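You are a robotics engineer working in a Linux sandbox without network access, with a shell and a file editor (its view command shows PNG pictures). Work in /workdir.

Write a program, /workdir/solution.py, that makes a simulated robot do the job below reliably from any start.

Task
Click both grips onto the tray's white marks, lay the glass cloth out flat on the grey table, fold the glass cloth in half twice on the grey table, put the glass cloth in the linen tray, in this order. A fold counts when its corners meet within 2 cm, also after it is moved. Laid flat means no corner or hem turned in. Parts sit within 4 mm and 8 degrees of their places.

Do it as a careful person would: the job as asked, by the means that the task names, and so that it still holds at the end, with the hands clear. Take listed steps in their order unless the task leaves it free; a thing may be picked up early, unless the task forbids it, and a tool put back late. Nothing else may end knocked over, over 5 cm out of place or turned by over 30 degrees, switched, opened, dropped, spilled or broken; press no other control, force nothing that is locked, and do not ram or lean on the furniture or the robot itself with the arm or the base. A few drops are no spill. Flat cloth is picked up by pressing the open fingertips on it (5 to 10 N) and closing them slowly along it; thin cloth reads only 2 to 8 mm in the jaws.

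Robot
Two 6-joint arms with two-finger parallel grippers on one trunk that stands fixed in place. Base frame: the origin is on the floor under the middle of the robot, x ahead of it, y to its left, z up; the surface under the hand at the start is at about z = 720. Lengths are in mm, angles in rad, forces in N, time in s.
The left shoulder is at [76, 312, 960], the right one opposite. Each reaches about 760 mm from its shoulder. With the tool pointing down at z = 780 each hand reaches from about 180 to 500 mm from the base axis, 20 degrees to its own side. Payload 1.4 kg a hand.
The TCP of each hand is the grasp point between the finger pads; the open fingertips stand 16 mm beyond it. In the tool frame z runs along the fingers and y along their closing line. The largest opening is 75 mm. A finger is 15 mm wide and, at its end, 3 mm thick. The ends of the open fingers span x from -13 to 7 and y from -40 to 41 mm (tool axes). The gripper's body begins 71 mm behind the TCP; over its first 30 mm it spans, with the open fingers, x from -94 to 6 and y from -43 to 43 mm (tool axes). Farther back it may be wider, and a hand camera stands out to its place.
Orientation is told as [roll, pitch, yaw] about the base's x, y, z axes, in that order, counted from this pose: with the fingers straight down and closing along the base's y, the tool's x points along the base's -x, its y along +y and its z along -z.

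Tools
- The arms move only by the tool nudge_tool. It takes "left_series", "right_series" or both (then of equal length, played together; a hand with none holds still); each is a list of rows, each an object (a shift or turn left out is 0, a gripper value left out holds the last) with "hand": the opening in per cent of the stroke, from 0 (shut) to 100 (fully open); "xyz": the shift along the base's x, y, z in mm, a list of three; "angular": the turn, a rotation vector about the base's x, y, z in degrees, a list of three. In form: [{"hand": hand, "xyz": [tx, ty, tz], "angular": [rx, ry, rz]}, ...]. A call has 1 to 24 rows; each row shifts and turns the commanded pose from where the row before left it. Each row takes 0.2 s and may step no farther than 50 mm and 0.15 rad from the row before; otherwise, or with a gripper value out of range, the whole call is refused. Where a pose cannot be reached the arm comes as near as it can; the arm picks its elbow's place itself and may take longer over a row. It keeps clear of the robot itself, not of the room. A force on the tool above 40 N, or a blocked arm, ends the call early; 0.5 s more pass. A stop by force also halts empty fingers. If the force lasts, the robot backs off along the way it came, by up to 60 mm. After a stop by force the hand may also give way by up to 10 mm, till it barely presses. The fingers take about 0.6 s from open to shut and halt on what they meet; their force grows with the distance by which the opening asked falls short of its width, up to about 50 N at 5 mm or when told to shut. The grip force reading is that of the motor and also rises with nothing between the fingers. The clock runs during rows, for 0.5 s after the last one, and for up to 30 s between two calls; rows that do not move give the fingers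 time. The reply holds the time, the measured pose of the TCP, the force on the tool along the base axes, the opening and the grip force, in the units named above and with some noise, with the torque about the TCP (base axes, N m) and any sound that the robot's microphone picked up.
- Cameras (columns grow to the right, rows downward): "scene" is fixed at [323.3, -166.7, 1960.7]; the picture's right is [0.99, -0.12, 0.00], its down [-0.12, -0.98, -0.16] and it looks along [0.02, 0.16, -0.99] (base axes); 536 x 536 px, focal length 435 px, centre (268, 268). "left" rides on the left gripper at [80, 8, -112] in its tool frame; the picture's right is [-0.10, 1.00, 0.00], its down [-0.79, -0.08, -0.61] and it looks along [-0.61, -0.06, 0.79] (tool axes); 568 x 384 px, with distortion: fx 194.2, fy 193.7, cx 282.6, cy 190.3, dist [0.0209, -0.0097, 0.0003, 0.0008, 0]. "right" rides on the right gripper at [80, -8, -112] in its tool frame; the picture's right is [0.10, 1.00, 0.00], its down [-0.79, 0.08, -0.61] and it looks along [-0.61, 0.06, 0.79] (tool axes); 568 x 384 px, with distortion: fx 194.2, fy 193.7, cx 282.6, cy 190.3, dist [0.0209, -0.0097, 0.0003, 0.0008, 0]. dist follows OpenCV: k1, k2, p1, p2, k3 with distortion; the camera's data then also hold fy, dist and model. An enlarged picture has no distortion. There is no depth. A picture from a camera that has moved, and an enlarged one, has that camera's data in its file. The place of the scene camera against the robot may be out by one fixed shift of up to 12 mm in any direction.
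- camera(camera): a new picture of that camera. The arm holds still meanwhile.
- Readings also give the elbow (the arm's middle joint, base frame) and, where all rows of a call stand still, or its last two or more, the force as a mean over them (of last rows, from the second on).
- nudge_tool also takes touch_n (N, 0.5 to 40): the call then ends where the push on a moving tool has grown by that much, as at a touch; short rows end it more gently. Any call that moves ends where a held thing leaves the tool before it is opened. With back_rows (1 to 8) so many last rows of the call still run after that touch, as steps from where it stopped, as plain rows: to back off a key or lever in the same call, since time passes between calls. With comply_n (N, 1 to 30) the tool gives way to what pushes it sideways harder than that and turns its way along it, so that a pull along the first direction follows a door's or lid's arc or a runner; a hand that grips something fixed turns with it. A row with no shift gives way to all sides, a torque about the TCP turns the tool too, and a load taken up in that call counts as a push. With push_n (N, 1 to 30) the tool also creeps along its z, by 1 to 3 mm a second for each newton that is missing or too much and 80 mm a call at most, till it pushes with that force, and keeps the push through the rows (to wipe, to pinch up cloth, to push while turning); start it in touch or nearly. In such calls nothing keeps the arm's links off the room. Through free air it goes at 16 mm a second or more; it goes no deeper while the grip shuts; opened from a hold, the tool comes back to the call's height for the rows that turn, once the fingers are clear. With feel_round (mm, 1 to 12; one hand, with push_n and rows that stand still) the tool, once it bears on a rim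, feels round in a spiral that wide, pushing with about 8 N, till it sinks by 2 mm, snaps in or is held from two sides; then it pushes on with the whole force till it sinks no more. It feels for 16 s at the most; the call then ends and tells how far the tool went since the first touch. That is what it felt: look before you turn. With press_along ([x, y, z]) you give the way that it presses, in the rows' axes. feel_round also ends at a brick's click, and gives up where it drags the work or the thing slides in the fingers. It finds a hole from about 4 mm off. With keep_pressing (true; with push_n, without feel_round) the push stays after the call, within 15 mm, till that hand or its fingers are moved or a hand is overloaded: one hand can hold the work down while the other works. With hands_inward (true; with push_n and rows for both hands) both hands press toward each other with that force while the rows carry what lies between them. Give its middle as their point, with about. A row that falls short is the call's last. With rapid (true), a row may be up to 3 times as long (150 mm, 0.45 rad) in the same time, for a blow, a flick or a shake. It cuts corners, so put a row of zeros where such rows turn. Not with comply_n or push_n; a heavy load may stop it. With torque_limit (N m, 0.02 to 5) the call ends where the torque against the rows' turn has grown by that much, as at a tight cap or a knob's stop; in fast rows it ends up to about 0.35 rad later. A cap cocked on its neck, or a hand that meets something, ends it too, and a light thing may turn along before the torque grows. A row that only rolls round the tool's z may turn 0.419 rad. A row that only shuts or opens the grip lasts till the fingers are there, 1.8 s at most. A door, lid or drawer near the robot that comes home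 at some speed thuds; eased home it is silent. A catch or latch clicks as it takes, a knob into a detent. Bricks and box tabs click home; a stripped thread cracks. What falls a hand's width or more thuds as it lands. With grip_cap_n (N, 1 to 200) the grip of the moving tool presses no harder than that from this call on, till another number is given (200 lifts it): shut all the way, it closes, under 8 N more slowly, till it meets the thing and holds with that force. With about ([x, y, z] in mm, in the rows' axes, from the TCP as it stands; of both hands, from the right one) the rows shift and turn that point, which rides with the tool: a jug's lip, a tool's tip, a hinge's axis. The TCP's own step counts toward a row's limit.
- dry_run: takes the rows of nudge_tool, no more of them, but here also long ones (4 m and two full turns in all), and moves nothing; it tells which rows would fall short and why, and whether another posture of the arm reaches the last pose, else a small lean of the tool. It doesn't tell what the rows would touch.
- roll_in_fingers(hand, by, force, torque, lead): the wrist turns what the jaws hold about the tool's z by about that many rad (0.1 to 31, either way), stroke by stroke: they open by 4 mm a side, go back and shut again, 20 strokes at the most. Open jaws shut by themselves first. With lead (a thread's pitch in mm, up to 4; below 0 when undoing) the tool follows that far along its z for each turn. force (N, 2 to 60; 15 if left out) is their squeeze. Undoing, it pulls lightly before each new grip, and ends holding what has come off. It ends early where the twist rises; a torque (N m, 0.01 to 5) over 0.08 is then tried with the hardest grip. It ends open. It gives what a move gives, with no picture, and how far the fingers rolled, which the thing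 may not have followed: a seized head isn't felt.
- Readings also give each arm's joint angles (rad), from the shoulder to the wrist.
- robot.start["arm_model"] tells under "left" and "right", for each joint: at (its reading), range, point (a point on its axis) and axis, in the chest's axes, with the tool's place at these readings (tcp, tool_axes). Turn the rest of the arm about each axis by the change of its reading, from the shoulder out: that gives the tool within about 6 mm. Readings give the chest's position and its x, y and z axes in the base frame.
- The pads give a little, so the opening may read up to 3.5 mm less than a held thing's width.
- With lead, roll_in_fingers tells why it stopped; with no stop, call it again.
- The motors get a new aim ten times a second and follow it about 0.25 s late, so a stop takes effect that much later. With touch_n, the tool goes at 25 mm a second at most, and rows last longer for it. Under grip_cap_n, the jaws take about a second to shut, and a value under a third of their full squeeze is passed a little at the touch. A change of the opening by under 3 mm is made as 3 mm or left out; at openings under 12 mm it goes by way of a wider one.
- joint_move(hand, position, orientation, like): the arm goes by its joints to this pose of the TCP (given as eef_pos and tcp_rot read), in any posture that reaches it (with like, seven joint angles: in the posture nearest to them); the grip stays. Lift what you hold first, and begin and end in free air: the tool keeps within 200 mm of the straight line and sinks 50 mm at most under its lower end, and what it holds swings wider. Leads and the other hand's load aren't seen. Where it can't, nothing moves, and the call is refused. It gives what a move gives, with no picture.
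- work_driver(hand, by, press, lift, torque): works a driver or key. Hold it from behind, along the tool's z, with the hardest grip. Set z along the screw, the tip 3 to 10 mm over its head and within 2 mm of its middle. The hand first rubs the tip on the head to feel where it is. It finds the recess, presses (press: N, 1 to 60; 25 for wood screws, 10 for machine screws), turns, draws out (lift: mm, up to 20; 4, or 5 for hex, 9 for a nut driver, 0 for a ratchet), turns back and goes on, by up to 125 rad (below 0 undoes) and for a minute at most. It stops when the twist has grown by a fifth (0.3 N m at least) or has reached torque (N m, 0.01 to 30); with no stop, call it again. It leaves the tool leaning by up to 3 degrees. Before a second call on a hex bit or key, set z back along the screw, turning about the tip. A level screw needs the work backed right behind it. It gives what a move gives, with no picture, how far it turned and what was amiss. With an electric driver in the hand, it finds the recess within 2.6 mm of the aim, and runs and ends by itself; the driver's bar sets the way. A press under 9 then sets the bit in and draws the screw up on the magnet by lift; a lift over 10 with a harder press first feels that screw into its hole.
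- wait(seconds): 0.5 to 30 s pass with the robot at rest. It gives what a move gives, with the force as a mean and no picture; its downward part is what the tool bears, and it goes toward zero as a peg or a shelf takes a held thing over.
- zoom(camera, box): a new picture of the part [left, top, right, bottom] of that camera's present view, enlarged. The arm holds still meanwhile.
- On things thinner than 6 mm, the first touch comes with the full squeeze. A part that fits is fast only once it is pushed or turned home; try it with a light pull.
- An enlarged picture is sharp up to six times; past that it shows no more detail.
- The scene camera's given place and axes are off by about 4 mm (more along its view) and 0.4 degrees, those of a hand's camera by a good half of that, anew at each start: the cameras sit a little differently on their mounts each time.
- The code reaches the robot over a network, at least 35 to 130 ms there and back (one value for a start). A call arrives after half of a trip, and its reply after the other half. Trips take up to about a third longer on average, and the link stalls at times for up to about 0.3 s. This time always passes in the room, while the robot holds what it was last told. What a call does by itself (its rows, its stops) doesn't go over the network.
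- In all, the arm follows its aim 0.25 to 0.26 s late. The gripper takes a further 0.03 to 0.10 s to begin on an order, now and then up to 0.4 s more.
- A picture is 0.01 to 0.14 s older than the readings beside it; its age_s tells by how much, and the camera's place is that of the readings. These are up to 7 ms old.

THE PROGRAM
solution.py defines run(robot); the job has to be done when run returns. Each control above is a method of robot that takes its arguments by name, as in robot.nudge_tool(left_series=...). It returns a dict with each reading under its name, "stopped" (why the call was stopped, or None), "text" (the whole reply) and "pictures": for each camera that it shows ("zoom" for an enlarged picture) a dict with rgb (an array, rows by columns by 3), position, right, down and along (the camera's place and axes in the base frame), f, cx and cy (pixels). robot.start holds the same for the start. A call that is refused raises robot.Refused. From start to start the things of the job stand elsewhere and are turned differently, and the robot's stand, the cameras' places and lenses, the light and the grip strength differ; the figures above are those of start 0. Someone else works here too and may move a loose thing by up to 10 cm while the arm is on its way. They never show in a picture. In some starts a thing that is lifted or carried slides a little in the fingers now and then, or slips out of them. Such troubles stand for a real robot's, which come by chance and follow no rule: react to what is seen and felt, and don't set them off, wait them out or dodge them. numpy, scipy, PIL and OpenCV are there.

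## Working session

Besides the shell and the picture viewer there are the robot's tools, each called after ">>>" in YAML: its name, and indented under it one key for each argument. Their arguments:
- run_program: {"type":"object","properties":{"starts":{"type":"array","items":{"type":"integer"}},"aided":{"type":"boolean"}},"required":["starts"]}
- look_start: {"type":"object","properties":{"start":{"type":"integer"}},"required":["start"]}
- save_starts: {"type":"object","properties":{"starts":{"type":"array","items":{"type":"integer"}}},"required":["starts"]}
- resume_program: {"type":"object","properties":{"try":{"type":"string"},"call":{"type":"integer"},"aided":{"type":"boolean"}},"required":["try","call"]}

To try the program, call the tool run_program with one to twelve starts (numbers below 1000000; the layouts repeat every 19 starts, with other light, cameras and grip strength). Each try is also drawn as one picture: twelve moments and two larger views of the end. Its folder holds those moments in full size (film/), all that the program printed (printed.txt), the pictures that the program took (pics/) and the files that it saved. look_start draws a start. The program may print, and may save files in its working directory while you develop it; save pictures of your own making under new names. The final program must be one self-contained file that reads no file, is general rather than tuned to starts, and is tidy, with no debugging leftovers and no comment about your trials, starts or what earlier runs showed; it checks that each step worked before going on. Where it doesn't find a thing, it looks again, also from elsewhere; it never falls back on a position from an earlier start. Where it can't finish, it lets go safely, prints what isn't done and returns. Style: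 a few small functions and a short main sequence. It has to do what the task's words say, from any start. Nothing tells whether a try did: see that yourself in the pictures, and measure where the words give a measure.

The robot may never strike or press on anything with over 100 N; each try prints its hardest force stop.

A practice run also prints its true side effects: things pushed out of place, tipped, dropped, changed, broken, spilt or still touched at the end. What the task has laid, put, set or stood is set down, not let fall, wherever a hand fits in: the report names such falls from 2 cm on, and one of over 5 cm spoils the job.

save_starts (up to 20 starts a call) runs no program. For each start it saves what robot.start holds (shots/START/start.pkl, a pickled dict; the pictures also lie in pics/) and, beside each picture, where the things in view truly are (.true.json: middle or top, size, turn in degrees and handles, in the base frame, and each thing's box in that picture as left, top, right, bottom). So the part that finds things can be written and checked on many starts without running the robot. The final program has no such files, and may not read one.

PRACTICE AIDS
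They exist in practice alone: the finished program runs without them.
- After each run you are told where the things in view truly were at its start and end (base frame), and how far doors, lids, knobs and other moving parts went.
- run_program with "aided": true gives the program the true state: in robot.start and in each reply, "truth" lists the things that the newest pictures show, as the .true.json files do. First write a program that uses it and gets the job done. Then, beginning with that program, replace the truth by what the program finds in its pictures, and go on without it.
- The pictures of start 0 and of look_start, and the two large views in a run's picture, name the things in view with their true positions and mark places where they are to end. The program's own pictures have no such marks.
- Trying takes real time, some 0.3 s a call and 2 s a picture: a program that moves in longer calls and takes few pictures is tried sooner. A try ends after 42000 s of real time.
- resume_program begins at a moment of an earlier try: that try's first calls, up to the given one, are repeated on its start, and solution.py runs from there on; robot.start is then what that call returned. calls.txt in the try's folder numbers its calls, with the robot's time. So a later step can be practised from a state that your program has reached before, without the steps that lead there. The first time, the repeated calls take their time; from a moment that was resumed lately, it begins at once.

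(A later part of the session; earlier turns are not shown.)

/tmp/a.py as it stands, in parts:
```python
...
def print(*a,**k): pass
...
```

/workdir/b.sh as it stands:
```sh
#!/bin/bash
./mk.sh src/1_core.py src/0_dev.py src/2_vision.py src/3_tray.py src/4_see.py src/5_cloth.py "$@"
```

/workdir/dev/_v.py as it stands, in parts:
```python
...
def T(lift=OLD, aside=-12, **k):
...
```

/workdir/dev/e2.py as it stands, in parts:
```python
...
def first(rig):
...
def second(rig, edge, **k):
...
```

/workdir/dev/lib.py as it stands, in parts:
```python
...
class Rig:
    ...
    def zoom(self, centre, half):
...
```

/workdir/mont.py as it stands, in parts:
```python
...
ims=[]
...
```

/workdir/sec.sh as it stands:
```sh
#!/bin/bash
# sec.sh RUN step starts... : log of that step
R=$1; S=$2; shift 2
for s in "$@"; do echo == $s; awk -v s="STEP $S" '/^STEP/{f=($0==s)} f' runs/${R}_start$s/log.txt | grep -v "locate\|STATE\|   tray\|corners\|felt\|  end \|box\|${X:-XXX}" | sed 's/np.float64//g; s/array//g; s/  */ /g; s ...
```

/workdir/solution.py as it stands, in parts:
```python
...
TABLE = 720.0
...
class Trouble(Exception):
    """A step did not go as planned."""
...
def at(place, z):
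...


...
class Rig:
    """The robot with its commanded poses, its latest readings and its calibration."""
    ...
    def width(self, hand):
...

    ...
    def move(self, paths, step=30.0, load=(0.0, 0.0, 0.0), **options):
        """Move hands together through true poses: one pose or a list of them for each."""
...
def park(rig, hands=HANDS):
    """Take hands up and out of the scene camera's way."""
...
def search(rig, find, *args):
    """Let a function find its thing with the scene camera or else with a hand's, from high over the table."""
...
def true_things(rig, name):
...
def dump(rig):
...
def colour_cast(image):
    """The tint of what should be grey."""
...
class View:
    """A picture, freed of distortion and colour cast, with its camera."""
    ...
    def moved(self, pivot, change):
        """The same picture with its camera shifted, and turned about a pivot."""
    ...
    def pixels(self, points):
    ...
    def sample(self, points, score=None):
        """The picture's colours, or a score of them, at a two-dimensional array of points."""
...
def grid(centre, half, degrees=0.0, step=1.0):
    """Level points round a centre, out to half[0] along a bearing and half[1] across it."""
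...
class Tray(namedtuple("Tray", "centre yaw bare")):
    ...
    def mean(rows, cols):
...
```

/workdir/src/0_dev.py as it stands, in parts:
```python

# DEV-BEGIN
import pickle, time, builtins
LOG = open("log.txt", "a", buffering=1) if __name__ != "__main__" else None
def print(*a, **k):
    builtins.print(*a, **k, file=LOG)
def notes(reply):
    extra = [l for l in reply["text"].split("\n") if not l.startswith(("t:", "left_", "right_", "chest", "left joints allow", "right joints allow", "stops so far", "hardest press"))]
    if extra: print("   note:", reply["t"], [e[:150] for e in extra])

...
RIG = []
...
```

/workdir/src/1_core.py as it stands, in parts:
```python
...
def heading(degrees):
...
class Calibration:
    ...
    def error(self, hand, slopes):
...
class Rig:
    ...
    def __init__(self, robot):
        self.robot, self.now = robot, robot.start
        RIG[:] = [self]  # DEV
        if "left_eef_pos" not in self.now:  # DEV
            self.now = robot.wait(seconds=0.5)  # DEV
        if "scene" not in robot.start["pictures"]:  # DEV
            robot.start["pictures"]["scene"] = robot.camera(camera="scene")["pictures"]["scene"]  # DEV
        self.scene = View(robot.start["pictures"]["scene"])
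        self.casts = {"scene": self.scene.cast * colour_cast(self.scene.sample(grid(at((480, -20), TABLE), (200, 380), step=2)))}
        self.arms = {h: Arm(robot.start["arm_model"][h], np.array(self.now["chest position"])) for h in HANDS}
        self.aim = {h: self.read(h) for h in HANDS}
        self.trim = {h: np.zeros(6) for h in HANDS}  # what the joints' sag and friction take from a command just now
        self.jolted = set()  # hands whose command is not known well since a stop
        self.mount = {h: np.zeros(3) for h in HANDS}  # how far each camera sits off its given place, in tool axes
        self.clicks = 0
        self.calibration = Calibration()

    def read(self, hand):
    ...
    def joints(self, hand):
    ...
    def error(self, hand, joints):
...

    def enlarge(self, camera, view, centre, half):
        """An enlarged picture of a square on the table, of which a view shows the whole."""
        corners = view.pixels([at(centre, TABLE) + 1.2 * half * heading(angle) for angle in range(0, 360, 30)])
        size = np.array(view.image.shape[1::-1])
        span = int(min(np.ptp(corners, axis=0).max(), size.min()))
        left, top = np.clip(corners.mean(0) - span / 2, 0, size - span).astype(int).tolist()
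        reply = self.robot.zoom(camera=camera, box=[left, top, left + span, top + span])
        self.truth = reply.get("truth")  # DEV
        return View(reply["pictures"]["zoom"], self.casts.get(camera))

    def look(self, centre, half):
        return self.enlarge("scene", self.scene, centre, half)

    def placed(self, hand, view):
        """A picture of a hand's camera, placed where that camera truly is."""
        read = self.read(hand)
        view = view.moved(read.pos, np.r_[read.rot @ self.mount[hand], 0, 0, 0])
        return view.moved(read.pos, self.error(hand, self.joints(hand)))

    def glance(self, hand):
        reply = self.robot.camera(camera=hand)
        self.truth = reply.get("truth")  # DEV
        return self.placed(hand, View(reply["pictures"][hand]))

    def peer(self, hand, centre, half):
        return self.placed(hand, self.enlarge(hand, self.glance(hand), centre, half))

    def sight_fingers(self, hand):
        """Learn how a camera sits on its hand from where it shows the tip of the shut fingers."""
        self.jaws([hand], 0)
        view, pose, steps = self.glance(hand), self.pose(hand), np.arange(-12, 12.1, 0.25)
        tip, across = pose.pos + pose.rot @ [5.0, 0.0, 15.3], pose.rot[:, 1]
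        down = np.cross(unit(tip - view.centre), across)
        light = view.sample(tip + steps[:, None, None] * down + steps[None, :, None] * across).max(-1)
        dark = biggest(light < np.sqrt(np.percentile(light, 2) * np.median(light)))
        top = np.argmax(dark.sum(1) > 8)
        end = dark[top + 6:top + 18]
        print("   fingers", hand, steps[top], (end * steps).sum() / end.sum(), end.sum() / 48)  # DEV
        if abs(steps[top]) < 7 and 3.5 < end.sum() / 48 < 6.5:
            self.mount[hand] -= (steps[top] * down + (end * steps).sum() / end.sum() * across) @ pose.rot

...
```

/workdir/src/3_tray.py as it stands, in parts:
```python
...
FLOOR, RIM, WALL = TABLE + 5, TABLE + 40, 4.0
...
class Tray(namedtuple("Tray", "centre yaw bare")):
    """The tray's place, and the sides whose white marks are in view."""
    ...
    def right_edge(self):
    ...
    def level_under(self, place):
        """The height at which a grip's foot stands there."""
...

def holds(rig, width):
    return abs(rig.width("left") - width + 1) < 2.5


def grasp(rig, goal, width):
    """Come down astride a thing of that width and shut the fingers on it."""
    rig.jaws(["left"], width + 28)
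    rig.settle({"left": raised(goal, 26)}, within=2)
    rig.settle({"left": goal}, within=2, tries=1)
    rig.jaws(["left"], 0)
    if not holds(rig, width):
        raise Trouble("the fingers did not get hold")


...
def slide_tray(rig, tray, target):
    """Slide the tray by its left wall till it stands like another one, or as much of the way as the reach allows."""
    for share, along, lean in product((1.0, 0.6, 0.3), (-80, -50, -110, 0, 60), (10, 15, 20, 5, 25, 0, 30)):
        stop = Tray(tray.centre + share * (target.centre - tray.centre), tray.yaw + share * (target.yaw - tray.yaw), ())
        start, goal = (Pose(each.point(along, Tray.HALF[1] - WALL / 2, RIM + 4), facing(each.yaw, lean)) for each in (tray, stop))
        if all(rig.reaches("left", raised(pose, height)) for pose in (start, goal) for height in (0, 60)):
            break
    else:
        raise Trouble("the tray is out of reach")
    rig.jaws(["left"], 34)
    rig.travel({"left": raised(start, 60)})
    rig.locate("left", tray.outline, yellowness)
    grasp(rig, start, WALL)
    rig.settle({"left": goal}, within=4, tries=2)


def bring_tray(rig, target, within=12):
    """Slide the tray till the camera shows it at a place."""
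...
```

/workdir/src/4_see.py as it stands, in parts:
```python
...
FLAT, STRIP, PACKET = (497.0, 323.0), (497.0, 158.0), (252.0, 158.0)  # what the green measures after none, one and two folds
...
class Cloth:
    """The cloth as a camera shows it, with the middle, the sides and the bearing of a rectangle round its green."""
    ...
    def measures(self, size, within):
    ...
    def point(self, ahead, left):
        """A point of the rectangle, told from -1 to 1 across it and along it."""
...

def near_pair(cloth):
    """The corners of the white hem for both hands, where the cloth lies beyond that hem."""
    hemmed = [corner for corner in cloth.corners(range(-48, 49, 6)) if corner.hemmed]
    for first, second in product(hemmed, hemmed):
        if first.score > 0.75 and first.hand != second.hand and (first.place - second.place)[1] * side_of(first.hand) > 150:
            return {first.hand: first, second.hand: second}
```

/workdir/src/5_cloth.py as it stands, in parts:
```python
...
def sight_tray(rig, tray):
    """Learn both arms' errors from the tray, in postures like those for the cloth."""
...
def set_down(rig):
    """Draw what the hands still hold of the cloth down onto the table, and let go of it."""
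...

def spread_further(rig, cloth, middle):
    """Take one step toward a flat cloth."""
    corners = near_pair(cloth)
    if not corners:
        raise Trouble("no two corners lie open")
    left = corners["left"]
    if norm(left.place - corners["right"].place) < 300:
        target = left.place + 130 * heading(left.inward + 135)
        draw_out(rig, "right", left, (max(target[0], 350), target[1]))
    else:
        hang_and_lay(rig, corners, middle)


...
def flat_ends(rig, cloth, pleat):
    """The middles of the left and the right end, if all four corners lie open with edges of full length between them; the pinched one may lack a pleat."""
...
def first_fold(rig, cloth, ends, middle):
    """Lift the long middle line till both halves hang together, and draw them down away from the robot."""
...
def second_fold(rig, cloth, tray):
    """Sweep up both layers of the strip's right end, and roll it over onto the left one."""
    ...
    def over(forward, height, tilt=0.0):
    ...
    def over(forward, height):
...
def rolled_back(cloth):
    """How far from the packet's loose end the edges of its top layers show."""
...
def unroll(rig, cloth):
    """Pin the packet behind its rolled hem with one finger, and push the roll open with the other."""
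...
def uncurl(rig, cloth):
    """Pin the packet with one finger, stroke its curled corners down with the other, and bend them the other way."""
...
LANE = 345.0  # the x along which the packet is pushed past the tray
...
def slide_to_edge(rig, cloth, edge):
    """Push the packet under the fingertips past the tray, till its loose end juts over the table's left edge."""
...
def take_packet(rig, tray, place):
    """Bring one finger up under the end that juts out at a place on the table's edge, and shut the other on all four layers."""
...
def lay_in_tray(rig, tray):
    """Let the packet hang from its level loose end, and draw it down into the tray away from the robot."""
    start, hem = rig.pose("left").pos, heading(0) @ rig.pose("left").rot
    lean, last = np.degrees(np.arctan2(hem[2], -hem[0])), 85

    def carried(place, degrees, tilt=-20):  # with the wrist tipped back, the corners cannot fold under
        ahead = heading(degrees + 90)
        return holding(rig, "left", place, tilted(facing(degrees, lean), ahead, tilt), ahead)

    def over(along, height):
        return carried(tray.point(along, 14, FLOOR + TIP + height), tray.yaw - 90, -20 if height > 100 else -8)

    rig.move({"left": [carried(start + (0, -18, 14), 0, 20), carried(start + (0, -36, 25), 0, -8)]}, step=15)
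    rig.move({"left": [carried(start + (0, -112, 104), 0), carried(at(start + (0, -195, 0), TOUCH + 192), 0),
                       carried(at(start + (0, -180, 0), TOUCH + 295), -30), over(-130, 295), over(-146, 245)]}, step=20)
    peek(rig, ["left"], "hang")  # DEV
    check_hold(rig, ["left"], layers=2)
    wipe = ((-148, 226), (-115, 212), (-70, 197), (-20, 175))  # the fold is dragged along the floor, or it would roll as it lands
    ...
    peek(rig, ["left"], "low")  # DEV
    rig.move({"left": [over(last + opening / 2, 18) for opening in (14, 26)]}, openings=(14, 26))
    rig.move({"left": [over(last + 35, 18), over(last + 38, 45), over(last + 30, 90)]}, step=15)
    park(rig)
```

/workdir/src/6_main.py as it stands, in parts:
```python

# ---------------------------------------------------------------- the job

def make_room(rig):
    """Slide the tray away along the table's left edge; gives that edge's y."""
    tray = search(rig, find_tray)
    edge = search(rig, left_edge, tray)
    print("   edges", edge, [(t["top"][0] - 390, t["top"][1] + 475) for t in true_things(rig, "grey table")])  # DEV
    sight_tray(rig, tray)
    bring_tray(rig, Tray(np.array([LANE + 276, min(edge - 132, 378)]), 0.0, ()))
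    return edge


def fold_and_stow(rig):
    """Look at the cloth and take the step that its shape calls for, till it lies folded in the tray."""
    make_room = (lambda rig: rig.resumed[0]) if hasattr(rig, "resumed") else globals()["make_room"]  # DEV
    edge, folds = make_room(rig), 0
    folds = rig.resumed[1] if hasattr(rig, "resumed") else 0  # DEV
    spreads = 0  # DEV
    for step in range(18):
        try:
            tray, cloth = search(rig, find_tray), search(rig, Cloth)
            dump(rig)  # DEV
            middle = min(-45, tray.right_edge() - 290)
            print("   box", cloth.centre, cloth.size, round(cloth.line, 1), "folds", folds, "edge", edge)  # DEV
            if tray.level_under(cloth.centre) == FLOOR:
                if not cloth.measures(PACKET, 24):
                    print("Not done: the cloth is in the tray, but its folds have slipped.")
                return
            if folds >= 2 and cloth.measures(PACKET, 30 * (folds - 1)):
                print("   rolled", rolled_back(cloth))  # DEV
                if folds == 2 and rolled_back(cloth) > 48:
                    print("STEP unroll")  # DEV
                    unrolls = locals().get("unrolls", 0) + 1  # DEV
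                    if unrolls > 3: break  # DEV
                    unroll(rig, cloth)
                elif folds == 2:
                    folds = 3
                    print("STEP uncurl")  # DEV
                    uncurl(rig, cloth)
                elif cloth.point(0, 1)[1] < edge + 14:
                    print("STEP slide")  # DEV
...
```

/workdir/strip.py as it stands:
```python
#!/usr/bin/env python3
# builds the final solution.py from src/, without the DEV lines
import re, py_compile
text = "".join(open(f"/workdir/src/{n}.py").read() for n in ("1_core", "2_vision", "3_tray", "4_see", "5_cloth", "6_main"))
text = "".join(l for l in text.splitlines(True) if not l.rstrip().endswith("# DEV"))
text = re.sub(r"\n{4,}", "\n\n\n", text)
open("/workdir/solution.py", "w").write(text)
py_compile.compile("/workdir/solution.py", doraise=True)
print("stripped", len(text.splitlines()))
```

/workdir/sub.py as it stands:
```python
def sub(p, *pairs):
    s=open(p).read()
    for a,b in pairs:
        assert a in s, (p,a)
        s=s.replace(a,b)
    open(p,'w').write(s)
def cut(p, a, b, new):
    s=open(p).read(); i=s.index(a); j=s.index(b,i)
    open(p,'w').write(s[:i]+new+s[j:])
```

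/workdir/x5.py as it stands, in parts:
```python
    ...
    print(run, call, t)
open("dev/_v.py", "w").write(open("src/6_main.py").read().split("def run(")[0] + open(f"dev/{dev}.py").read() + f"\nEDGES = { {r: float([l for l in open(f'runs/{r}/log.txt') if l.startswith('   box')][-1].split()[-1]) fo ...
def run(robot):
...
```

View /workdir/m.png

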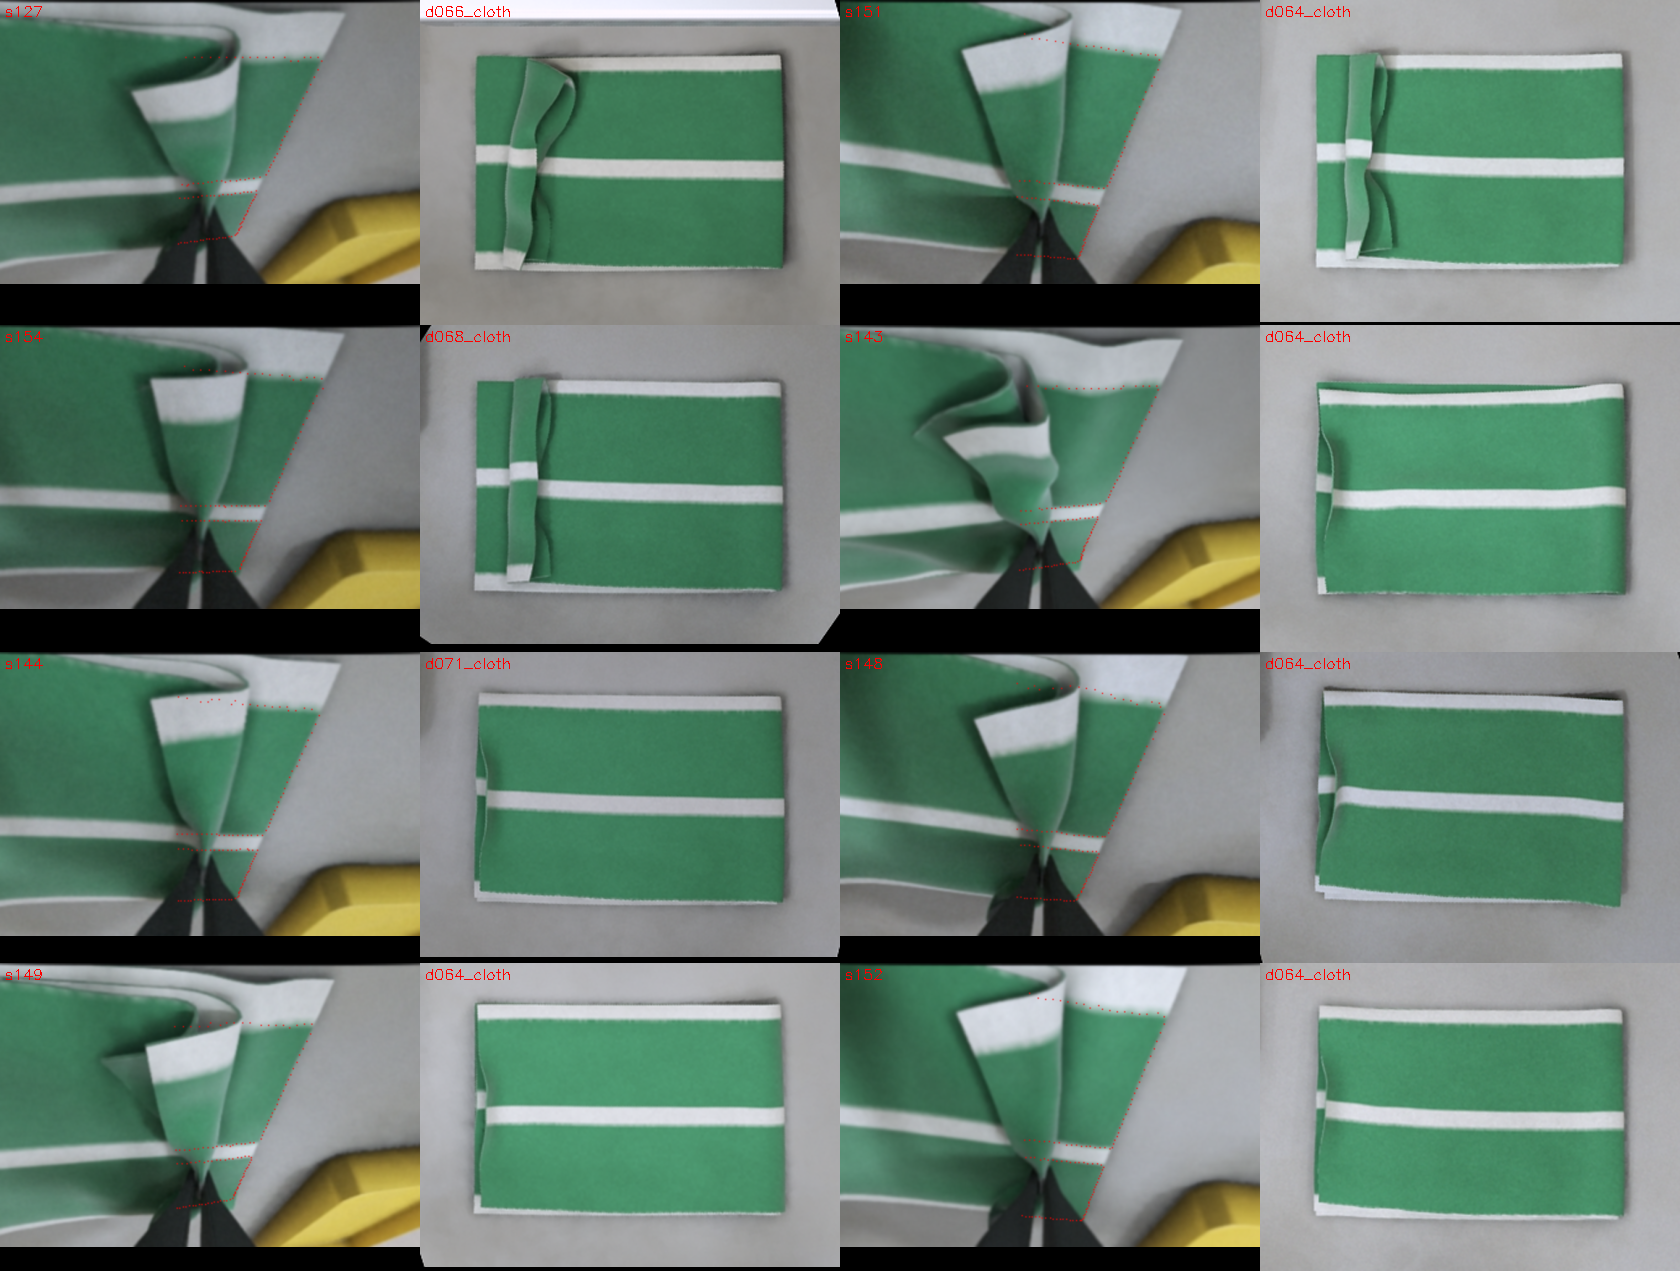

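```bash
cd /workdir && F=""; for r in 195_start143 188_start143 188_start127 195_start127; do F="$F $(ls runs/$r/d*_cloth.png | tail -4 | head -3) $(ls runs/$r/d*_peek.png | tail -2)"; done; python3 mont.py m.png 5 330 $F; W=200 ./sec.sh 195 stow 143;  sed -n '/STEP stow/,/STEP home/p' runs/195_start143/log.txt | grep holding
```

```text
== 143
STEP stow
 lean 20
 LOOSE 141 178
 peek under [[342, 508, 726]] c0 [282 542 712] 0-3 [ 0 -5 2] 1-2 [ 5 -4 -6] 0-1 [-7 0 1] 3-2 [-2 1 -7]
 peek up [[343, 507, 761]] c0 [284 545 724] 0-3 [-1 -7 -1] 1-2 [ 6 -2 -6] 0-1 [-7 -1 1] 3-2 [ 0 4 -4]
 peek shut 4.0 [[340, 525, 745]] c0 [290 547 730] 0-3 [ 0 -5 -5] 1-2 [ 8 0 -8] 0-1 [-6 0 0] 3-2 [ 2 5 -3]
 holding left [ 501.6 396.3 1036.5] -7 0
 holding left [485.6 396.2 986.5] 0 -5
 peek hang [[489, 398, 985]] c0 [487 479 995] 0-3 [ 9 -2 -3] 1-2 [51 29 16] 0-1 [-11 6 1] 3-2 [31 37 20]
 holding left [483.6 396.2 967.5] 0 -5
 holding left [611.6 397.2 916.5] -7 0
 holding left [651.6 397.6 876.5] -7 -10
 holding left [681.6 397.8 831.5] -21 -20
 holding left [706.6 398. 786.5] -28 -15
 holding left [716.6 398.1 759.5] -28 -25
 peek low [[717, 401, 764]] c0 [700 475 788] 0-3 [20 6 12] 1-2 [35 12 28] 0-1 [-9 4 2] 3-2 [ 6 10 18]
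 holding left [723.6 398.2 759.5] -35 -10
 holding left [729.6 398.2 759.5] -35 -15
 holding left [751.6 398.4 759.5] -42 -15
 holding left [754.6 398.5 786.5] -42 -15
 holding left [746.6 398.4 831.5] -42 -10
 T [[782, 504, 727], [784, 498, 726], [775, 505, 731], [783, 507, 729]] 0.26 742.0  [ 6.4 12.4 8.5 3.7 8.1 9.5] {}
      holding left [ 501.6  396.3 1036.5] -7 0
      holding left [485.6 396.2 986.5] 0 -5
      holding left [483.6 396.2 967.5] 0 -5
      holding left [611.6 397.2 916.5] -7 0
      holding left [651.6 397.6 876.5] -7 -10
      holding left [681.6 397.8 831.5] -21 -20
      holding left [706.6 398.  786.5] -28 -15
      holding left [716.6 398.1 759.5] -28 -25
      holding left [723.6 398.2 759.5] -35 -10
      holding left [729.6 398.2 759.5] -35 -15
      holding left [751.6 398.4 759.5] -42 -15
      holding left [754.6 398.5 786.5] -42 -15
      holding left [746.6 398.4 831.5] -42 -10
```

View /workdir/m.png

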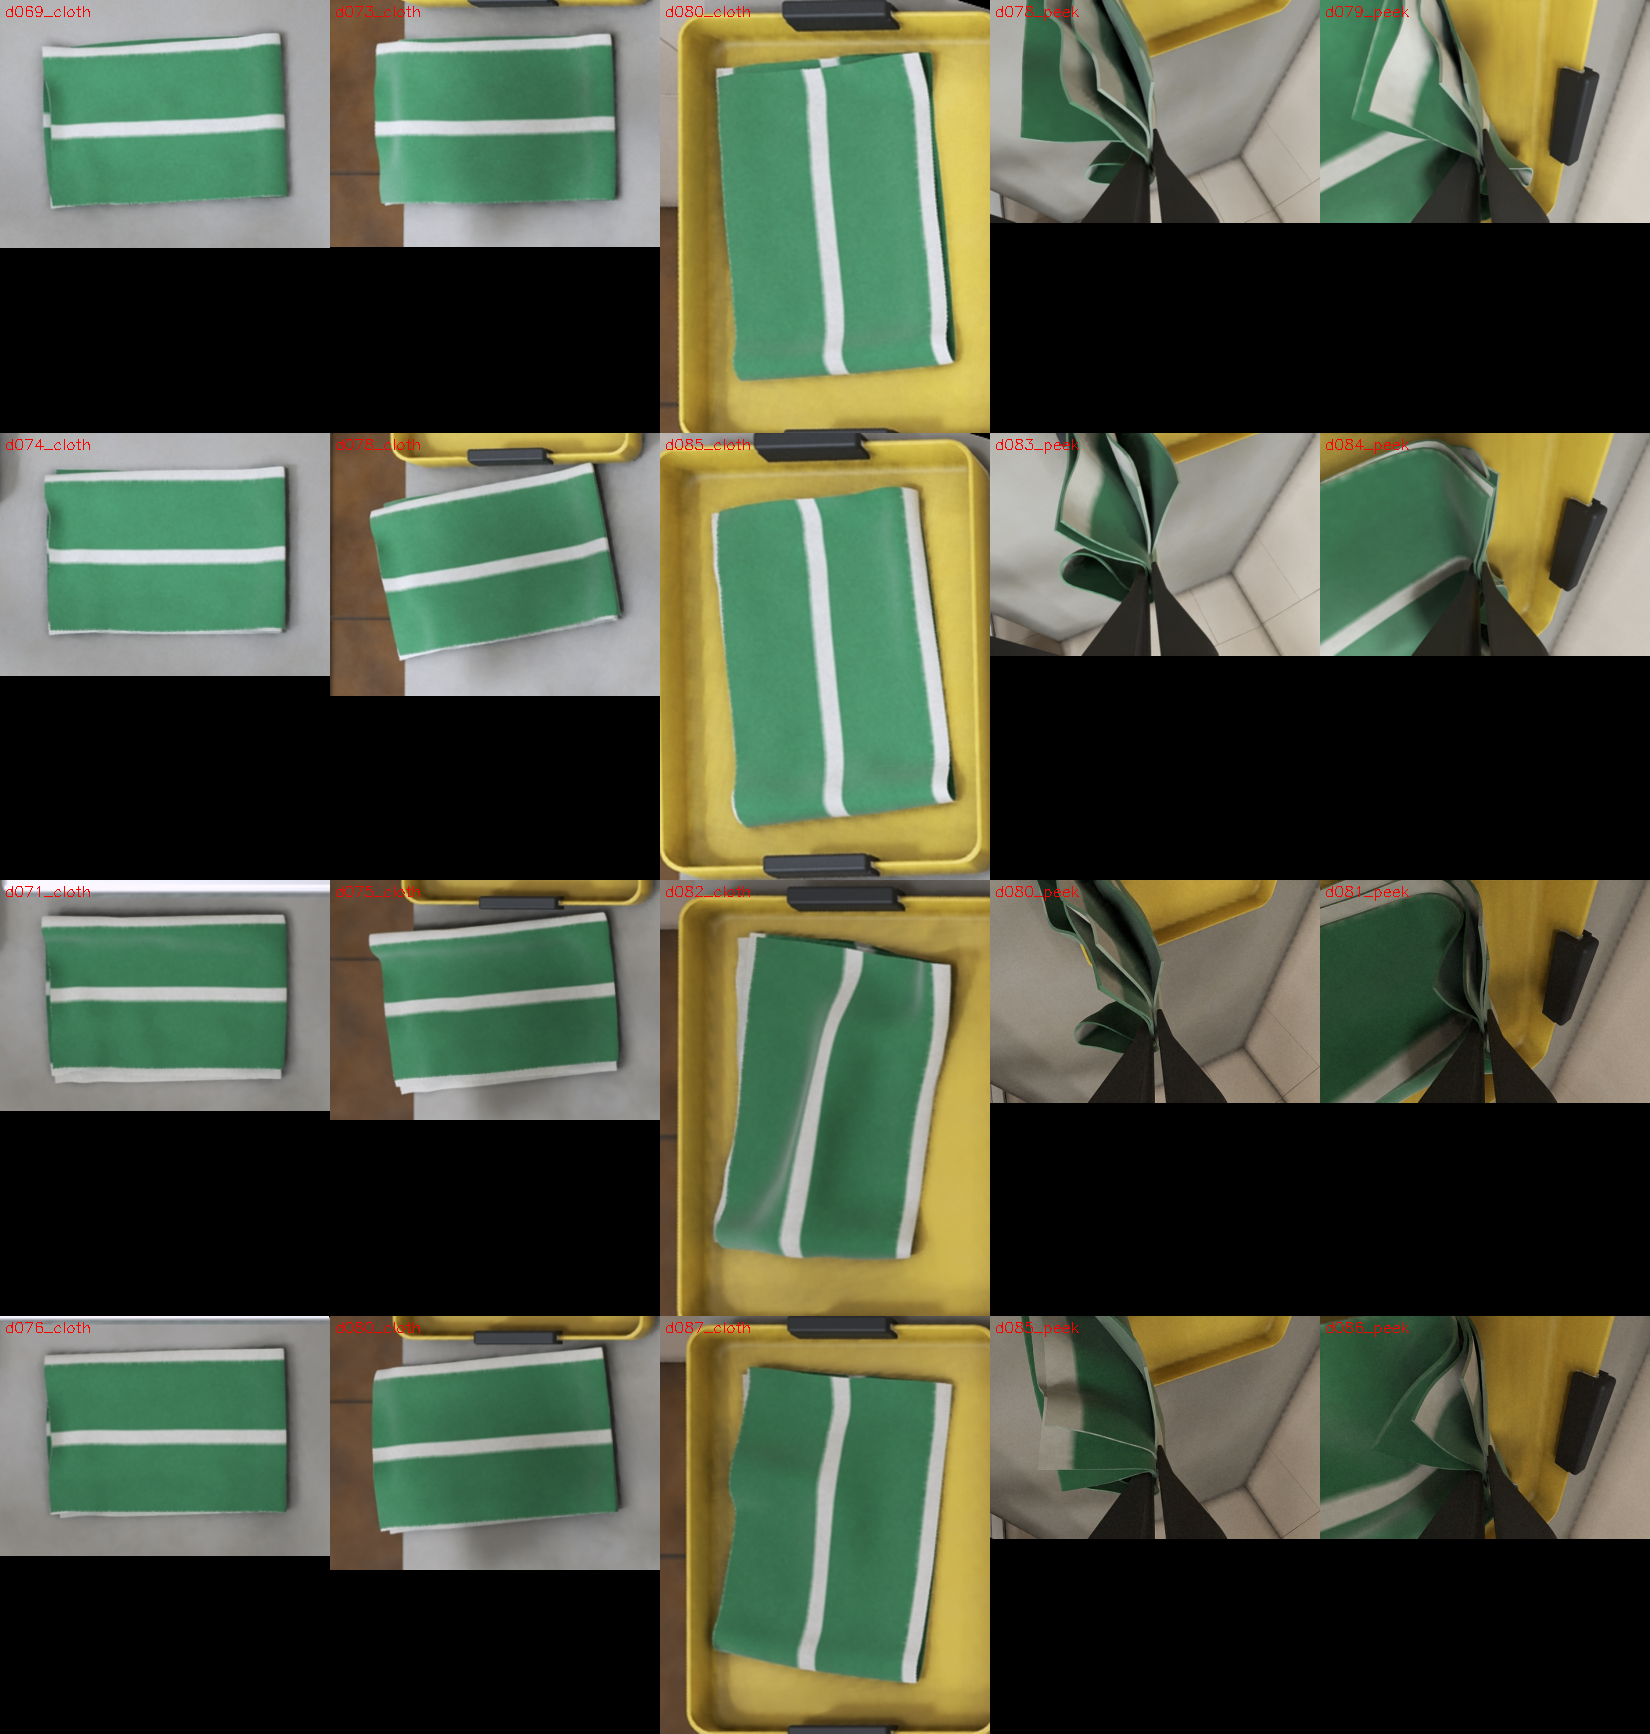

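```bash
cd /workdir && grep -h "Looking again\|Not done" runs/1[5-9]*/log.txt | sort | uniq -c | sort -rn | cut -c1-200; grep -l "no longer there\|left the tool" runs/1[6-9]*/log.txt | tr '\n' ' '; echo; grep "left the tool" runs/1[7-9]*/log.txt | cut -c1-150
```

```text
     15 Looking again: the fingers do not hold all four layers.
     15 Looking again: the fingers did not get hold.
     15 Looking again: the corner is no longer there.
     11 Looking again: the grip does not lie straight in the fingers.
     11 Looking again: a place is out of reach.
     10 Looking again: the tray is out of reach.
     10 Looking again: the tray is not in sight.
      5 Not done: folding the cloth and putting it in the tray (it does not lie flat).
      5 Looking again: the fingers do not hold the cloth.
      3 Not done: putting the tray back in its place (the tray would not slide).
      3 Looking again: the white mark is not in sight.
      3 Looking again: no two corners lie open.
      2 Not done: clicking on both grips, and all work on the cloth (the grips would not go on).
      2 Looking again: the hand camera does not see things where they were.
      2 Looking again: the grip would not go over the rim.
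      2 Looking again: stopped in row 1 (left hand): the force on the tool passed its limit at 40 N (the readings are from after the stop); the commanded pose is now the measured one.
      1 Not done: folding the cloth and putting it in the tray (the tray would not slide).
      1 Looking again: the grip is no longer there.
      1 Looking again: stopped in row 2 (left hand): the force on the tool passed its limit at 46 N (the readings are from after the stop); the commanded pose is now the measured one.
      1 Looking again: stopped in row 2 (left hand): the force on the tool passed its limit at 41 N (the readings are from after the stop); the commanded pose is now the measured one.
      1 Looking again: stopped in row 11 (left hand): the held thing left the tool; the commanded pose is now the measured one.
      1 Looking again: no loose grip is in sight.
      1 Looking again: a place on the cloth is out of reach.
runs/163_start73/log.txt runs/164_start63/log.txt runs/164_start79/log.txt runs/165_start85/log.txt runs/165_start88/log.txt runs/165_start89/log.txt runs/165_start92/log.txt runs/171_start102/log.txt runs/171_start97/log.txt runs/177_start103/log.txt runs/177_start104/log.txt runs/177_start107/log.txt runs/177_start111/log.txt runs/177_start112/log.txt runs/177_start113/log.txt runs/177_start89/log.txt runs/178_start503/log.txt runs/178_start506/log.txt runs/178_start510/log.txt runs/185_start112/log.txt runs/185_start115/log.txt runs/187_start130/log.txt runs/187_start134/log.txt runs/187_start136/log.txt runs/188_start127/log.txt runs/188_start137/log.txt runs/188_start143/log.txt runs/195_start143/log.txt 
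runs/171_start102/log.txt:   note: 225.5 ['stopped in row 4 (left hand): the held thing left the tool; the commanded pose is now the measured one']
runs/171_start97/log.txt:   note: 305.4 ['stopped in row 4 (right hand): the held thing left the tool; the commanded pose is now the measured one']
runs/177_start107/log.txt:   note: 336.2 ['stopped in row 3 (right hand): the held thing left the tool; the commanded pose is now the measured one']
runs/177_start111/log.txt:   note: 420.9 ['stopped in row 6 (left hand): the held thing left the tool; the commanded pose is now the measured one']
runs/177_start113/log.txt:   note: 393.3 ['stopped in row 6 (left hand): the held thing left the tool; the commanded pose is now the measured one']
runs/177_start89/log.txt:   note: 389.0 ['stopped in row 6 (left hand): the held thing left the tool; the commanded pose is now the measured one']
runs/178_start503/log.txt:   note: 523.2 ['stopped in row 6 (left hand): the held thing left the tool; the commanded pose is now the measured one']
runs/178_start506/log.txt:   note: 362.2 ['stopped in row 4 (right hand): the held thing left the tool; the commanded pose is now the measured one']
runs/178_start510/log.txt:   note: 363.5 ['stopped in row 4 (right hand): the held thing left the tool; the commanded pose is now the measured one']
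runs/178_start510/log.txt:   note: 439.1 ['stopped in row 6 (left hand): the held thing left the tool; the commanded pose is now the measured one']
runs/185_start112/log.txt:   note: 365.1 ['stopped in row 4 (right hand): the held thing left the tool; the commanded pose is now the measured one']
runs/185_start115/log.txt:   note: 371.0 ['stopped in row 6 (left hand): the held thing left the tool; the commanded pose is now the measured one']
runs/187_start130/log.txt:   note: 364.3 ['stopped in row 6 (left hand): the held thing left the tool; the commanded pose is now the measured one']
runs/187_start134/log.txt:   note: 334.7 ['stopped in row 4 (right hand): the held thing left the tool; the commanded pose is now the measured one']
runs/187_start136/log.txt:   note: 442.6 ['stopped in row 6 (left hand): the held thing left the tool; the commanded pose is now the measured one']
runs/188_start127/log.txt:   note: 373.4 ['stopped in row 6 (left hand): the held thing left the tool; the commanded pose is now the measured one']
runs/188_start137/log.txt:   note: 449.1 ['stopped in row 2 (right hand): the held thing left the tool; the commanded pose is now the measured one']
runs/188_start143/log.txt:   note: 531.8 ['stopped in row 11 (left hand): the held thing left the tool; the commanded pose is now the measured one']
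runs/188_start143/log.txt:Looking again: stopped in row 11 (left hand): the held thing left the tool; the commanded pose is now the measured one.
runs/195_start143/log.txt:   note: 351.1 ['stopped in row 3 (right hand): the held thing left the tool; the commanded pose is now the measured one']
```

```bash
cd /workdir && for f in runs/1[6-9]*/log.txt; do x=$(grep -h "Looking again\|Not done" $f | cut -c1-70 | sed 's/Looking again: //' | uniq -c | tr -s ' ' | tr '\n' ';'); [ -n "$x" ] && echo "${f:5:13} $x"; done; cat > dev/u22.py <<'E'
# jumps of things between consecutive truths, in the grips phase
import glob,re,numpy as np
f=lambda s:[float(x) for x in re.findall(r'-?\d+\.?\d*',s)]
for d in sorted(glob.glob('runs/1[5-9]*')):
    try: T=open(d+'/log.txt').read()
    except: continue
    L=[l for l in T.split('\n') if 'TRUE cloth' in l]
    if not L or 'TRUE grip' not in T: continue
    c=np.array(f(L[0])[:12]).reshape(4,3)
    if (round(c[0,0]-384)%50>3 and round(c[0,0]-384)%50<47) or (3<round(c[0,1]+54)%50<47): print(d,c[0])
E
python3 dev/u22.py
```

```text
163_start63/l  2 the fingers do not hold all four layers.;
163_start70/l  1 the fingers do not hold all four layers.;
163_start76/l  2 the hand camera does not see things where they were.;
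164_start71/l  1 stopped in row 2 (left hand): the force on the tool pas;
165_start85/l  1 stopped in row 2 (left hand): the force on the tool pas;
165_start88/l  3 the corner is no longer there.;
165_start89/l  3 the fingers do not hold the cloth.; 1 the corner is no longer there.;
165_start92/l  3 the corner is no longer there.;
165_start93/l  1 the grip would not go over the rim.;
171_start89/l  1 no two corners lie open.; 1 Not done: folding the cloth and putting it in the tray (it does not li;
171_start99/l  1 Not done: putting the tray back in its place (the tray would not slide;
177_start103/  2 the corner is no longer there.; 1 Not done: folding the cloth and putting it in the tray (it does not li;
177_start104/  1 a place is out of reach.; 1 the grip is no longer there.; 6 a place is out of reach.; 1 no loose grip is in sight.; 3 a place is out of reach.; 1 Not done: clicking on both grips, and all work on the cloth (the grips; 5 the tray is out of reach.; 1 Not done: putting the tray back in its place (the tray would not slide;
177_start110/  3 the white mark is not in sight.;
177_start112/  2 the corner is no longer there.; 1 Not done: folding the cloth and putting it in the tray (it does not li;
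177_start89/l  1 no two corners lie open.; 1 Not done: folding the cloth and putting it in the tray (it does not li;
178_start500/  11 the grip does not lie straight in the fingers.; 1 Not done: clicking on both grips, and all work on the cloth (the grips;
178_start506/  1 the fingers do not hold the cloth.;
178_start511/  1 the grip would not go over the rim.; 5 the tray is out of reach.; 1 Not done: folding the cloth and putting it in the tray (the tray would;
185_start117/  1 the fingers do not hold the cloth.;
187_start127/  1 Not done: folding the cloth and putting it in the tray (it does not li;
188_start143/  1 stopped in row 11 (left hand): the held thing left the ;
188_start144/  1 a place is out of reach.;
195_start150/  5 the fingers did not get hold.; 1 Not done: putting the tray back in its place (the tray would not slide;
```

```bash
cd /workdir && python3 - <<'E'
from sub import sub, cut
sub('src/5_cloth.py',
("np.degrees(np.arctan2(hem[2], -hem[0])), 85","np.degrees(np.arctan2(hem[2], -hem[0])), 83"),
("tray.point(along, 14, FLOOR","tray.point(along, 0, FLOOR"),
('''def spread_further(rig, cloth, middle):
    """Take one step toward a flat cloth."""
    corners = near_pair(cloth)
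    if not corners:
        raise Trouble("no two corners lie open")
''','''def spread_further(rig, middle):
    """Take one step toward a flat cloth."""
    corners = search(rig, near_pair)
'''),
('''    rig.move({"left": [over(last + 35, 18), over(last + 38, 45), over(last + 30, 90)]}, step=15)
    park(rig)
''','''    rig.move({"left": [over(last + 35, 18), over(last + 38, 45), over(last + 30, 90)]}, step=15)
    park(rig)


def stow_further(rig, cloth, tray, edge):
    """Take one step toward a packet that lies in the tray."""
    loose = cloth.point(0, 1)
    if loose[1] < edge + 14:
        print("STEP slide")  # DEV
        slide_to_edge(rig, cloth, edge)
    else:
        print("STEP stow")  # DEV
        take_packet(rig, tray, at((loose[0] - 9, edge), TABLE))
        lay_in_tray(rig, tray)
'''))
sub('src/4_see.py',
('''def near_pair(cloth):
    """The corners of the white hem for both hands, where the cloth lies beyond that hem."""
    hemmed = [corner for corner in cloth.corners(range(-48, 49, 6)) if corner.hemmed]
''','''def near_pair(look):
    """The corners of the white hem for both hands, where the cloth lies beyond that hem."""
    hemmed = [corner for corner in Cloth(look).corners(range(-48, 49, 6)) if corner.hemmed]
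'''),
('''            return {first.hand: first, second.hand: second}
''','''            return {first.hand: first, second.hand: second}
    raise Trouble("no two corners lie open")
'''))
sub('src/3_tray.py',
('''def holds(rig, width):
    return abs(rig.width("left") - width + 1) < 2.5


def grasp(rig, goal, width):
    """Come down astride a thing of that width and shut the fingers on it."""
''','''def holds(rig, width, spare=1.5):
    return -3.5 < rig.width("left") - width < spare


def grasp(rig, goal, width, spare=1.5):
    """Come down astride a thing of that width and shut the fingers on it."""
'''),
('''    if not holds(rig, width):
        raise Trouble("the fingers did not get hold")''','''    if not holds(rig, width, spare):
        raise Trouble("the fingers did not get hold")'''),
("    grasp(rig, start, WALL)\n","    grasp(rig, start, WALL, spare=8)  # the cloth may lie against the wall\n"))
open('src/6_main.py','w').write('''

# ---------------------------------------------------------------- the job

UNFOLDED, FOLDED_ONCE, FOLDED_TWICE, SMOOTHED = range(4)


def make_room(rig):
    """Slide the tray away along the table's left edge; gives that edge's y."""
    tray = search(rig, find_tray)
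    edge = search(rig, left_edge, tray)
    print("   edges", edge, [(t["top"][0] - 390, t["top"][1] + 475) for t in true_things(rig, "grey table")])  # DEV
    sight_tray(rig, tray)
    bring_tray(rig, Tray(np.array([LANE + 276, min(edge - 132, 372)]), 0.0, ()))
    return edge


def fold_and_stow(rig):
    """Look at the cloth and take the step that its shape calls for, till it lies folded in the tray."""
    make_room = (lambda rig: rig.resumed[0]) if hasattr(rig, "resumed") else globals()["make_room"]  # DEV
    edge, stage, unrolled = make_room(rig), UNFOLDED, 0
    stage = rig.resumed[1] if hasattr(rig, "resumed") else 0  # DEV
    for count in range(18):
        try:
            tray, cloth = search(rig, find_tray), search(rig, Cloth)
            dump(rig)  # DEV
            middle = min(-45, tray.right_edge() - 290)
            print("   box", cloth.centre, cloth.size, round(cloth.line, 1), "folds", stage, "edge", edge)  # DEV
            if stage >= FOLDED_TWICE: print("   rolled", rolled_back(cloth))  # DEV
            if tray.level_under(cloth.centre) == FLOOR:
                break
            if stage == SMOOTHED and cloth.measures(PACKET, 60):
                stow_further(rig, cloth, tray, edge)
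            elif stage == FOLDED_TWICE and cloth.measures(PACKET, 30):
                if rolled_back(cloth) > 48 and unrolled < 4:
                    unrolled += 1
                    print("STEP unroll")  # DEV
                    unroll(rig, cloth)
                else:
                    stage = SMOOTHED
                    print("STEP uncurl")  # DEV
                    uncurl(rig, cloth)
            elif stage != UNFOLDED and cloth.measures(STRIP, 18):
                stage = FOLDED_TWICE
                print("STEP fold2")  # DEV
                second_fold(rig, cloth, tray)
            elif ends := flat_ends(rig, cloth, pleat=12 if count < 5 else 22):
                stage = FOLDED_ONCE
                print("STEP fold1")  # DEV
                first_fold(rig, cloth, ends, middle)
            else:
                stage = UNFOLDED
                print("STEP spread")  # DEV
                if count > 9: raise Exception("DEV stop")  # DEV
                spread_further(rig, middle)
        except Trouble as trouble:
            print(f"Looking again: {trouble}.")
            set_down(rig)
    else:
        raise Trouble(("it does not lie flat", "the first fold failed", "the second fold failed", "it is folded, but still on the table")[stage])
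    if not cloth.measures(PACKET, 24):
        raise Trouble("it is in the tray, but its folds have slipped")


def attempt(rig, what, step, *args):
    """Give what a step gives, or True; where it fails, let go and say what is not done."""
    try:
        return step(rig, *args) or True
    except Exception as trouble:
        print(f"Not done: {what} ({trouble}).")
        import traceback; builtins.print("FAILED", what, traceback.format_exc()[-600:])  # DEV
        with suppress(Trouble):
            set_down(rig)
        return False


def run(robot):
    rig = Rig(robot)
    with suppress(Trouble):
        park(rig)
    if home := attempt(rig, "any part of the job", search, find_tray):
        if attempt(rig, "clicking on both grips, and all work on the cloth", fit_grips):
            attempt(rig, "folding the cloth and putting it in the tray", fold_and_stow)
        print("STEP home")  # DEV
        attempt(rig, "putting the tray back in its place", bring_tray, home, 18)
        Cloth(rig.look)  # DEV
''')
E
./strip.py && cat > dev/unused.py <<'E'
import ast,re,collections
src=open('/workdir/solution.py').read(); t=ast.parse(src)
names=collections.Counter(re.findall(r'[A-Za-z_]\w*',re.sub(r'""".*?"""|#.*?\n','\n',src,flags=re.S)))
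for n in ast.walk(t):
    if isinstance(n,(ast.FunctionDef,ast.ClassDef)) and names[n.name]<2: print('def',n.name)
    if isinstance(n,ast.FunctionDef):
        st={x.id for x in ast.walk(n) if isinstance(x,ast.Name) and isinstance(x.ctx,ast.Store)}|{a.arg for a in n.args.args}
        ld={x.id for x in ast.walk(n) if isinstance(x,ast.Name) and isinstance(x.ctx,ast.Load)}
        if st-ld-{'_','self'}: print('local',n.name,st-ld-{'_','self'})
for n in t.body:
    if isinstance(n,ast.Assign):
        for x in ast.walk(n):
            if isinstance(x,ast.Name) and isinstance(x.ctx,ast.Store) and names[x.id]<2: print('const',x.id)
    if isinstance(n,(ast.Import,ast.ImportFrom)):
        for a in n.names:
            if names[a.asname or a.name]<2: print('import',a.name)
import builtins
defined={n.name for n in ast.walk(t) if isinstance(n,(ast.FunctionDef,ast.ClassDef))}|{x.id for x in ast.walk(t) if isinstance(x,ast.Name) and isinstance(x.ctx,ast.Store)}|{x.arg for x in ast.walk(t) if isinstance(x,ast.arg)}|{(a.asname or a.name) for n in t.body if isinstance(n,(ast.Import,ast.ImportFrom)) for a in n.names}|set(dir(builtins))|{x.name for x in ast.walk(t) if isinstance(x,ast.ExceptHandler)}
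print('undefined',{x.id for x in ast.walk(t) if isinstance(x,ast.Name)}-defined)
print('long',[(i+1,len(l)) for i,l in enumerate(src.split('\n')) if len(l)>150])
E
python3 dev/unused.py; grep -n "print\|DEV\|save(\|peek" solution.py
```

```text
stripped 1484
def peer
local outline {'view'}
undefined set()
long [(569, 155), (660, 159), (844, 160), (1013, 159), (1105, 157), (1122, 157), (1137, 155), (1297, 155)]
757:            print(f"Looking again: {trouble}.")
785:            print(f"Looking again: {trouble}.")
1458:            print(f"Looking again: {trouble}.")
1471:        print(f"Not done: {what} ({trouble}).")
```

```bash
cd /workdir && python3 - <<'E'
from sub import sub, cut
s=open('src/1_core.py').read()
a=s.index('    def enlarge(self'); b=s.index('    def sight_fingers(')
s=s[:a]+'''    def look(self, centre, half):
        """The scene camera's enlarged picture of a square on the table."""
        corners = self.scene.pixels([at(centre, TABLE) + 1.2 * half * heading(angle) for angle in range(0, 360, 30)])
        size = np.array(self.scene.image.shape[1::-1])
        span = int(min(np.ptp(corners, axis=0).max(), size.min()))
        left, top = np.clip(corners.mean(0) - span / 2, 0, size - span).astype(int).tolist()
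        reply = self.robot.zoom(camera="scene", box=[left, top, left + span, top + span])
        self.truth = reply.get("truth")  # DEV
        return View(reply["pictures"]["zoom"], self.cast)

    def glance(self, hand):
        """A picture of a hand's camera, placed where that camera truly is."""
        view, read = View(self.robot.camera(camera=hand)["pictures"][hand]), self.read(hand)
        view = view.moved(read.pos, np.r_[read.rot @ self.mount[hand], 0, 0, 0])
        return view.moved(read.pos, self.error(hand, self.joints(hand)))

'''+s[b:]
s=s.replace('''        self.casts = {"scene": self.scene.cast * colour_cast(self.scene.sample(grid(at((480, -20), TABLE), (200, 380), step=2)))}
''','''        self.cast = self.scene.cast * colour_cast(self.scene.sample(grid(at((480, -20), TABLE), (200, 380), step=2)))
''')
s=s.replace('''        RIG[:] = [self]  # DEV
''','''        RIG[:] = [self]; self.robot = Spy(robot, self)  # DEV
''')
open('src/1_core.py','w').write(s)
open('src/0_dev.py','a').write('''# DEV-BEGIN
class Spy:
    def __init__(self, robot, rig): self._r, self._rig = robot, rig
    def __getattr__(self, name): return getattr(self._r, name)
    def camera(self, **k):
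        reply = self._r.camera(**k); self._rig.truth = reply.get("truth"); return reply
# DEV-END
''')
E
grep -n "casts\|placed(\|\.peer\|enlarge" src/*.py; ./strip.py; awk 'length>140 {print FNR": "$0}' solution.py
```

```text
src/1_core.py:286:        """The scene camera's enlarged picture of a square on the table."""
stripped 1474
241:             paths[hand] = [Pose(at(pose.pos, start.pos[2] + share * (goal.pos - start.pos)[2]), pose.rot) for share, pose in between.items()] + [goal]
260:         """Correct the calibration by a tool that rests at a goal's height, and on two fingers at its slope; gives by how much it was off."""
316:             change, after, fitted = align(places[clear], normals[clear], lambda change: drawn(view.moved(pose.pos, change), points, tangents), before)
550:             steps = [(angle, 0.0) for angle in range(0, 90, 6)] + [(90, run) for run in np.arange(0, 2 * (self.HALF[quarter % 2] - radius), 2.0)]
559:                 over = np.array([self.point(side * (self.HALF[0] - min(run, WALL)), end * GRIP_LENGTH / 2, RIM - max(run - WALL, 0)) for run in range(14)])
590:             bar = 11.5 < width < 30 and 70 < length < 95 and len(blob) / 4 > 0.96 * width * length and np.percentile(dark[labels == label], 85) > 0.1
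650:     least = next((least for least in (0.0, 0.07, 0.14) if biggest(view.sample(top, darkness) > least).mean() * 32 < GRIP_WIDTH + 1), 0.2)  # leaves out shadows
834:             for hemmed, score in ((True, square - np.clip(5 * (contrast - hem), 0, doubt)), (False, square - (1 - stripe) / 2 - 5 * np.maximum(hem - 0.05, 0))):
949:     """Press the open fingertips down till they have found the table's height, and with two fingers its slope; gives the poses in which they rest."""
963:     """Press the open fingertips on the cloth, gather a pleat, take it with the weight off and lift it a little; gives the poses of the pinch."""
1003:             rig.move({h: holding(rig, h, at((LANE, pose.pos[1]), TOUCH + 20), facing(bearing(pose.rot[:, 1]) - 90, 10)) for h, pose in poses.items()}, step=20)
1020:     seen = find_corners(view, corner.place, within + 45, corner.inward + np.arange(-15, 16, 3), step=0.5 if within < 30 else 1.0, doubt=0.08)
1095:     rig.move(through(both(end + 2, 5, 0, span, 25), both(end + 2, 6, 0, span)), step=10)  # with the fingers splayed, the corners' tips land pointing outward
1112:     """The corner of the spread cloth near a place, as a list that is empty unless it lies open; a hand looks for one that the scene camera does not show."""
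1127:     """The middles of the left and the right end, if all four corners lie open with edges of full length between them; the pinched one may lack a pleat."""
1193:     goals = {h: leaning(rig, h, at(ends[h] - 14 * side_of(h) * heading(line + 90), TOUCH), line - 90 * side_of(h), (10, 0, 20)) for h in HANDS}
1287:         rig.move(through(*(spreader(pin, heading(cloth.line + 90), *stage) for stage in stages)), load=force * UP, openings=[stage[0] for stage in stages])
1329:     path = [holding(rig, "left", at((LANE, start.pos[1] + share * (last - start.pos[1])), TOUCH + 4), facing(-30, 10)) for share in (0.1, 0.5, 1)]
1451:         raise Trouble(("it does not lie flat", "the first fold failed", "the second fold failed", "it is folded, but still on the table")[stage])
```

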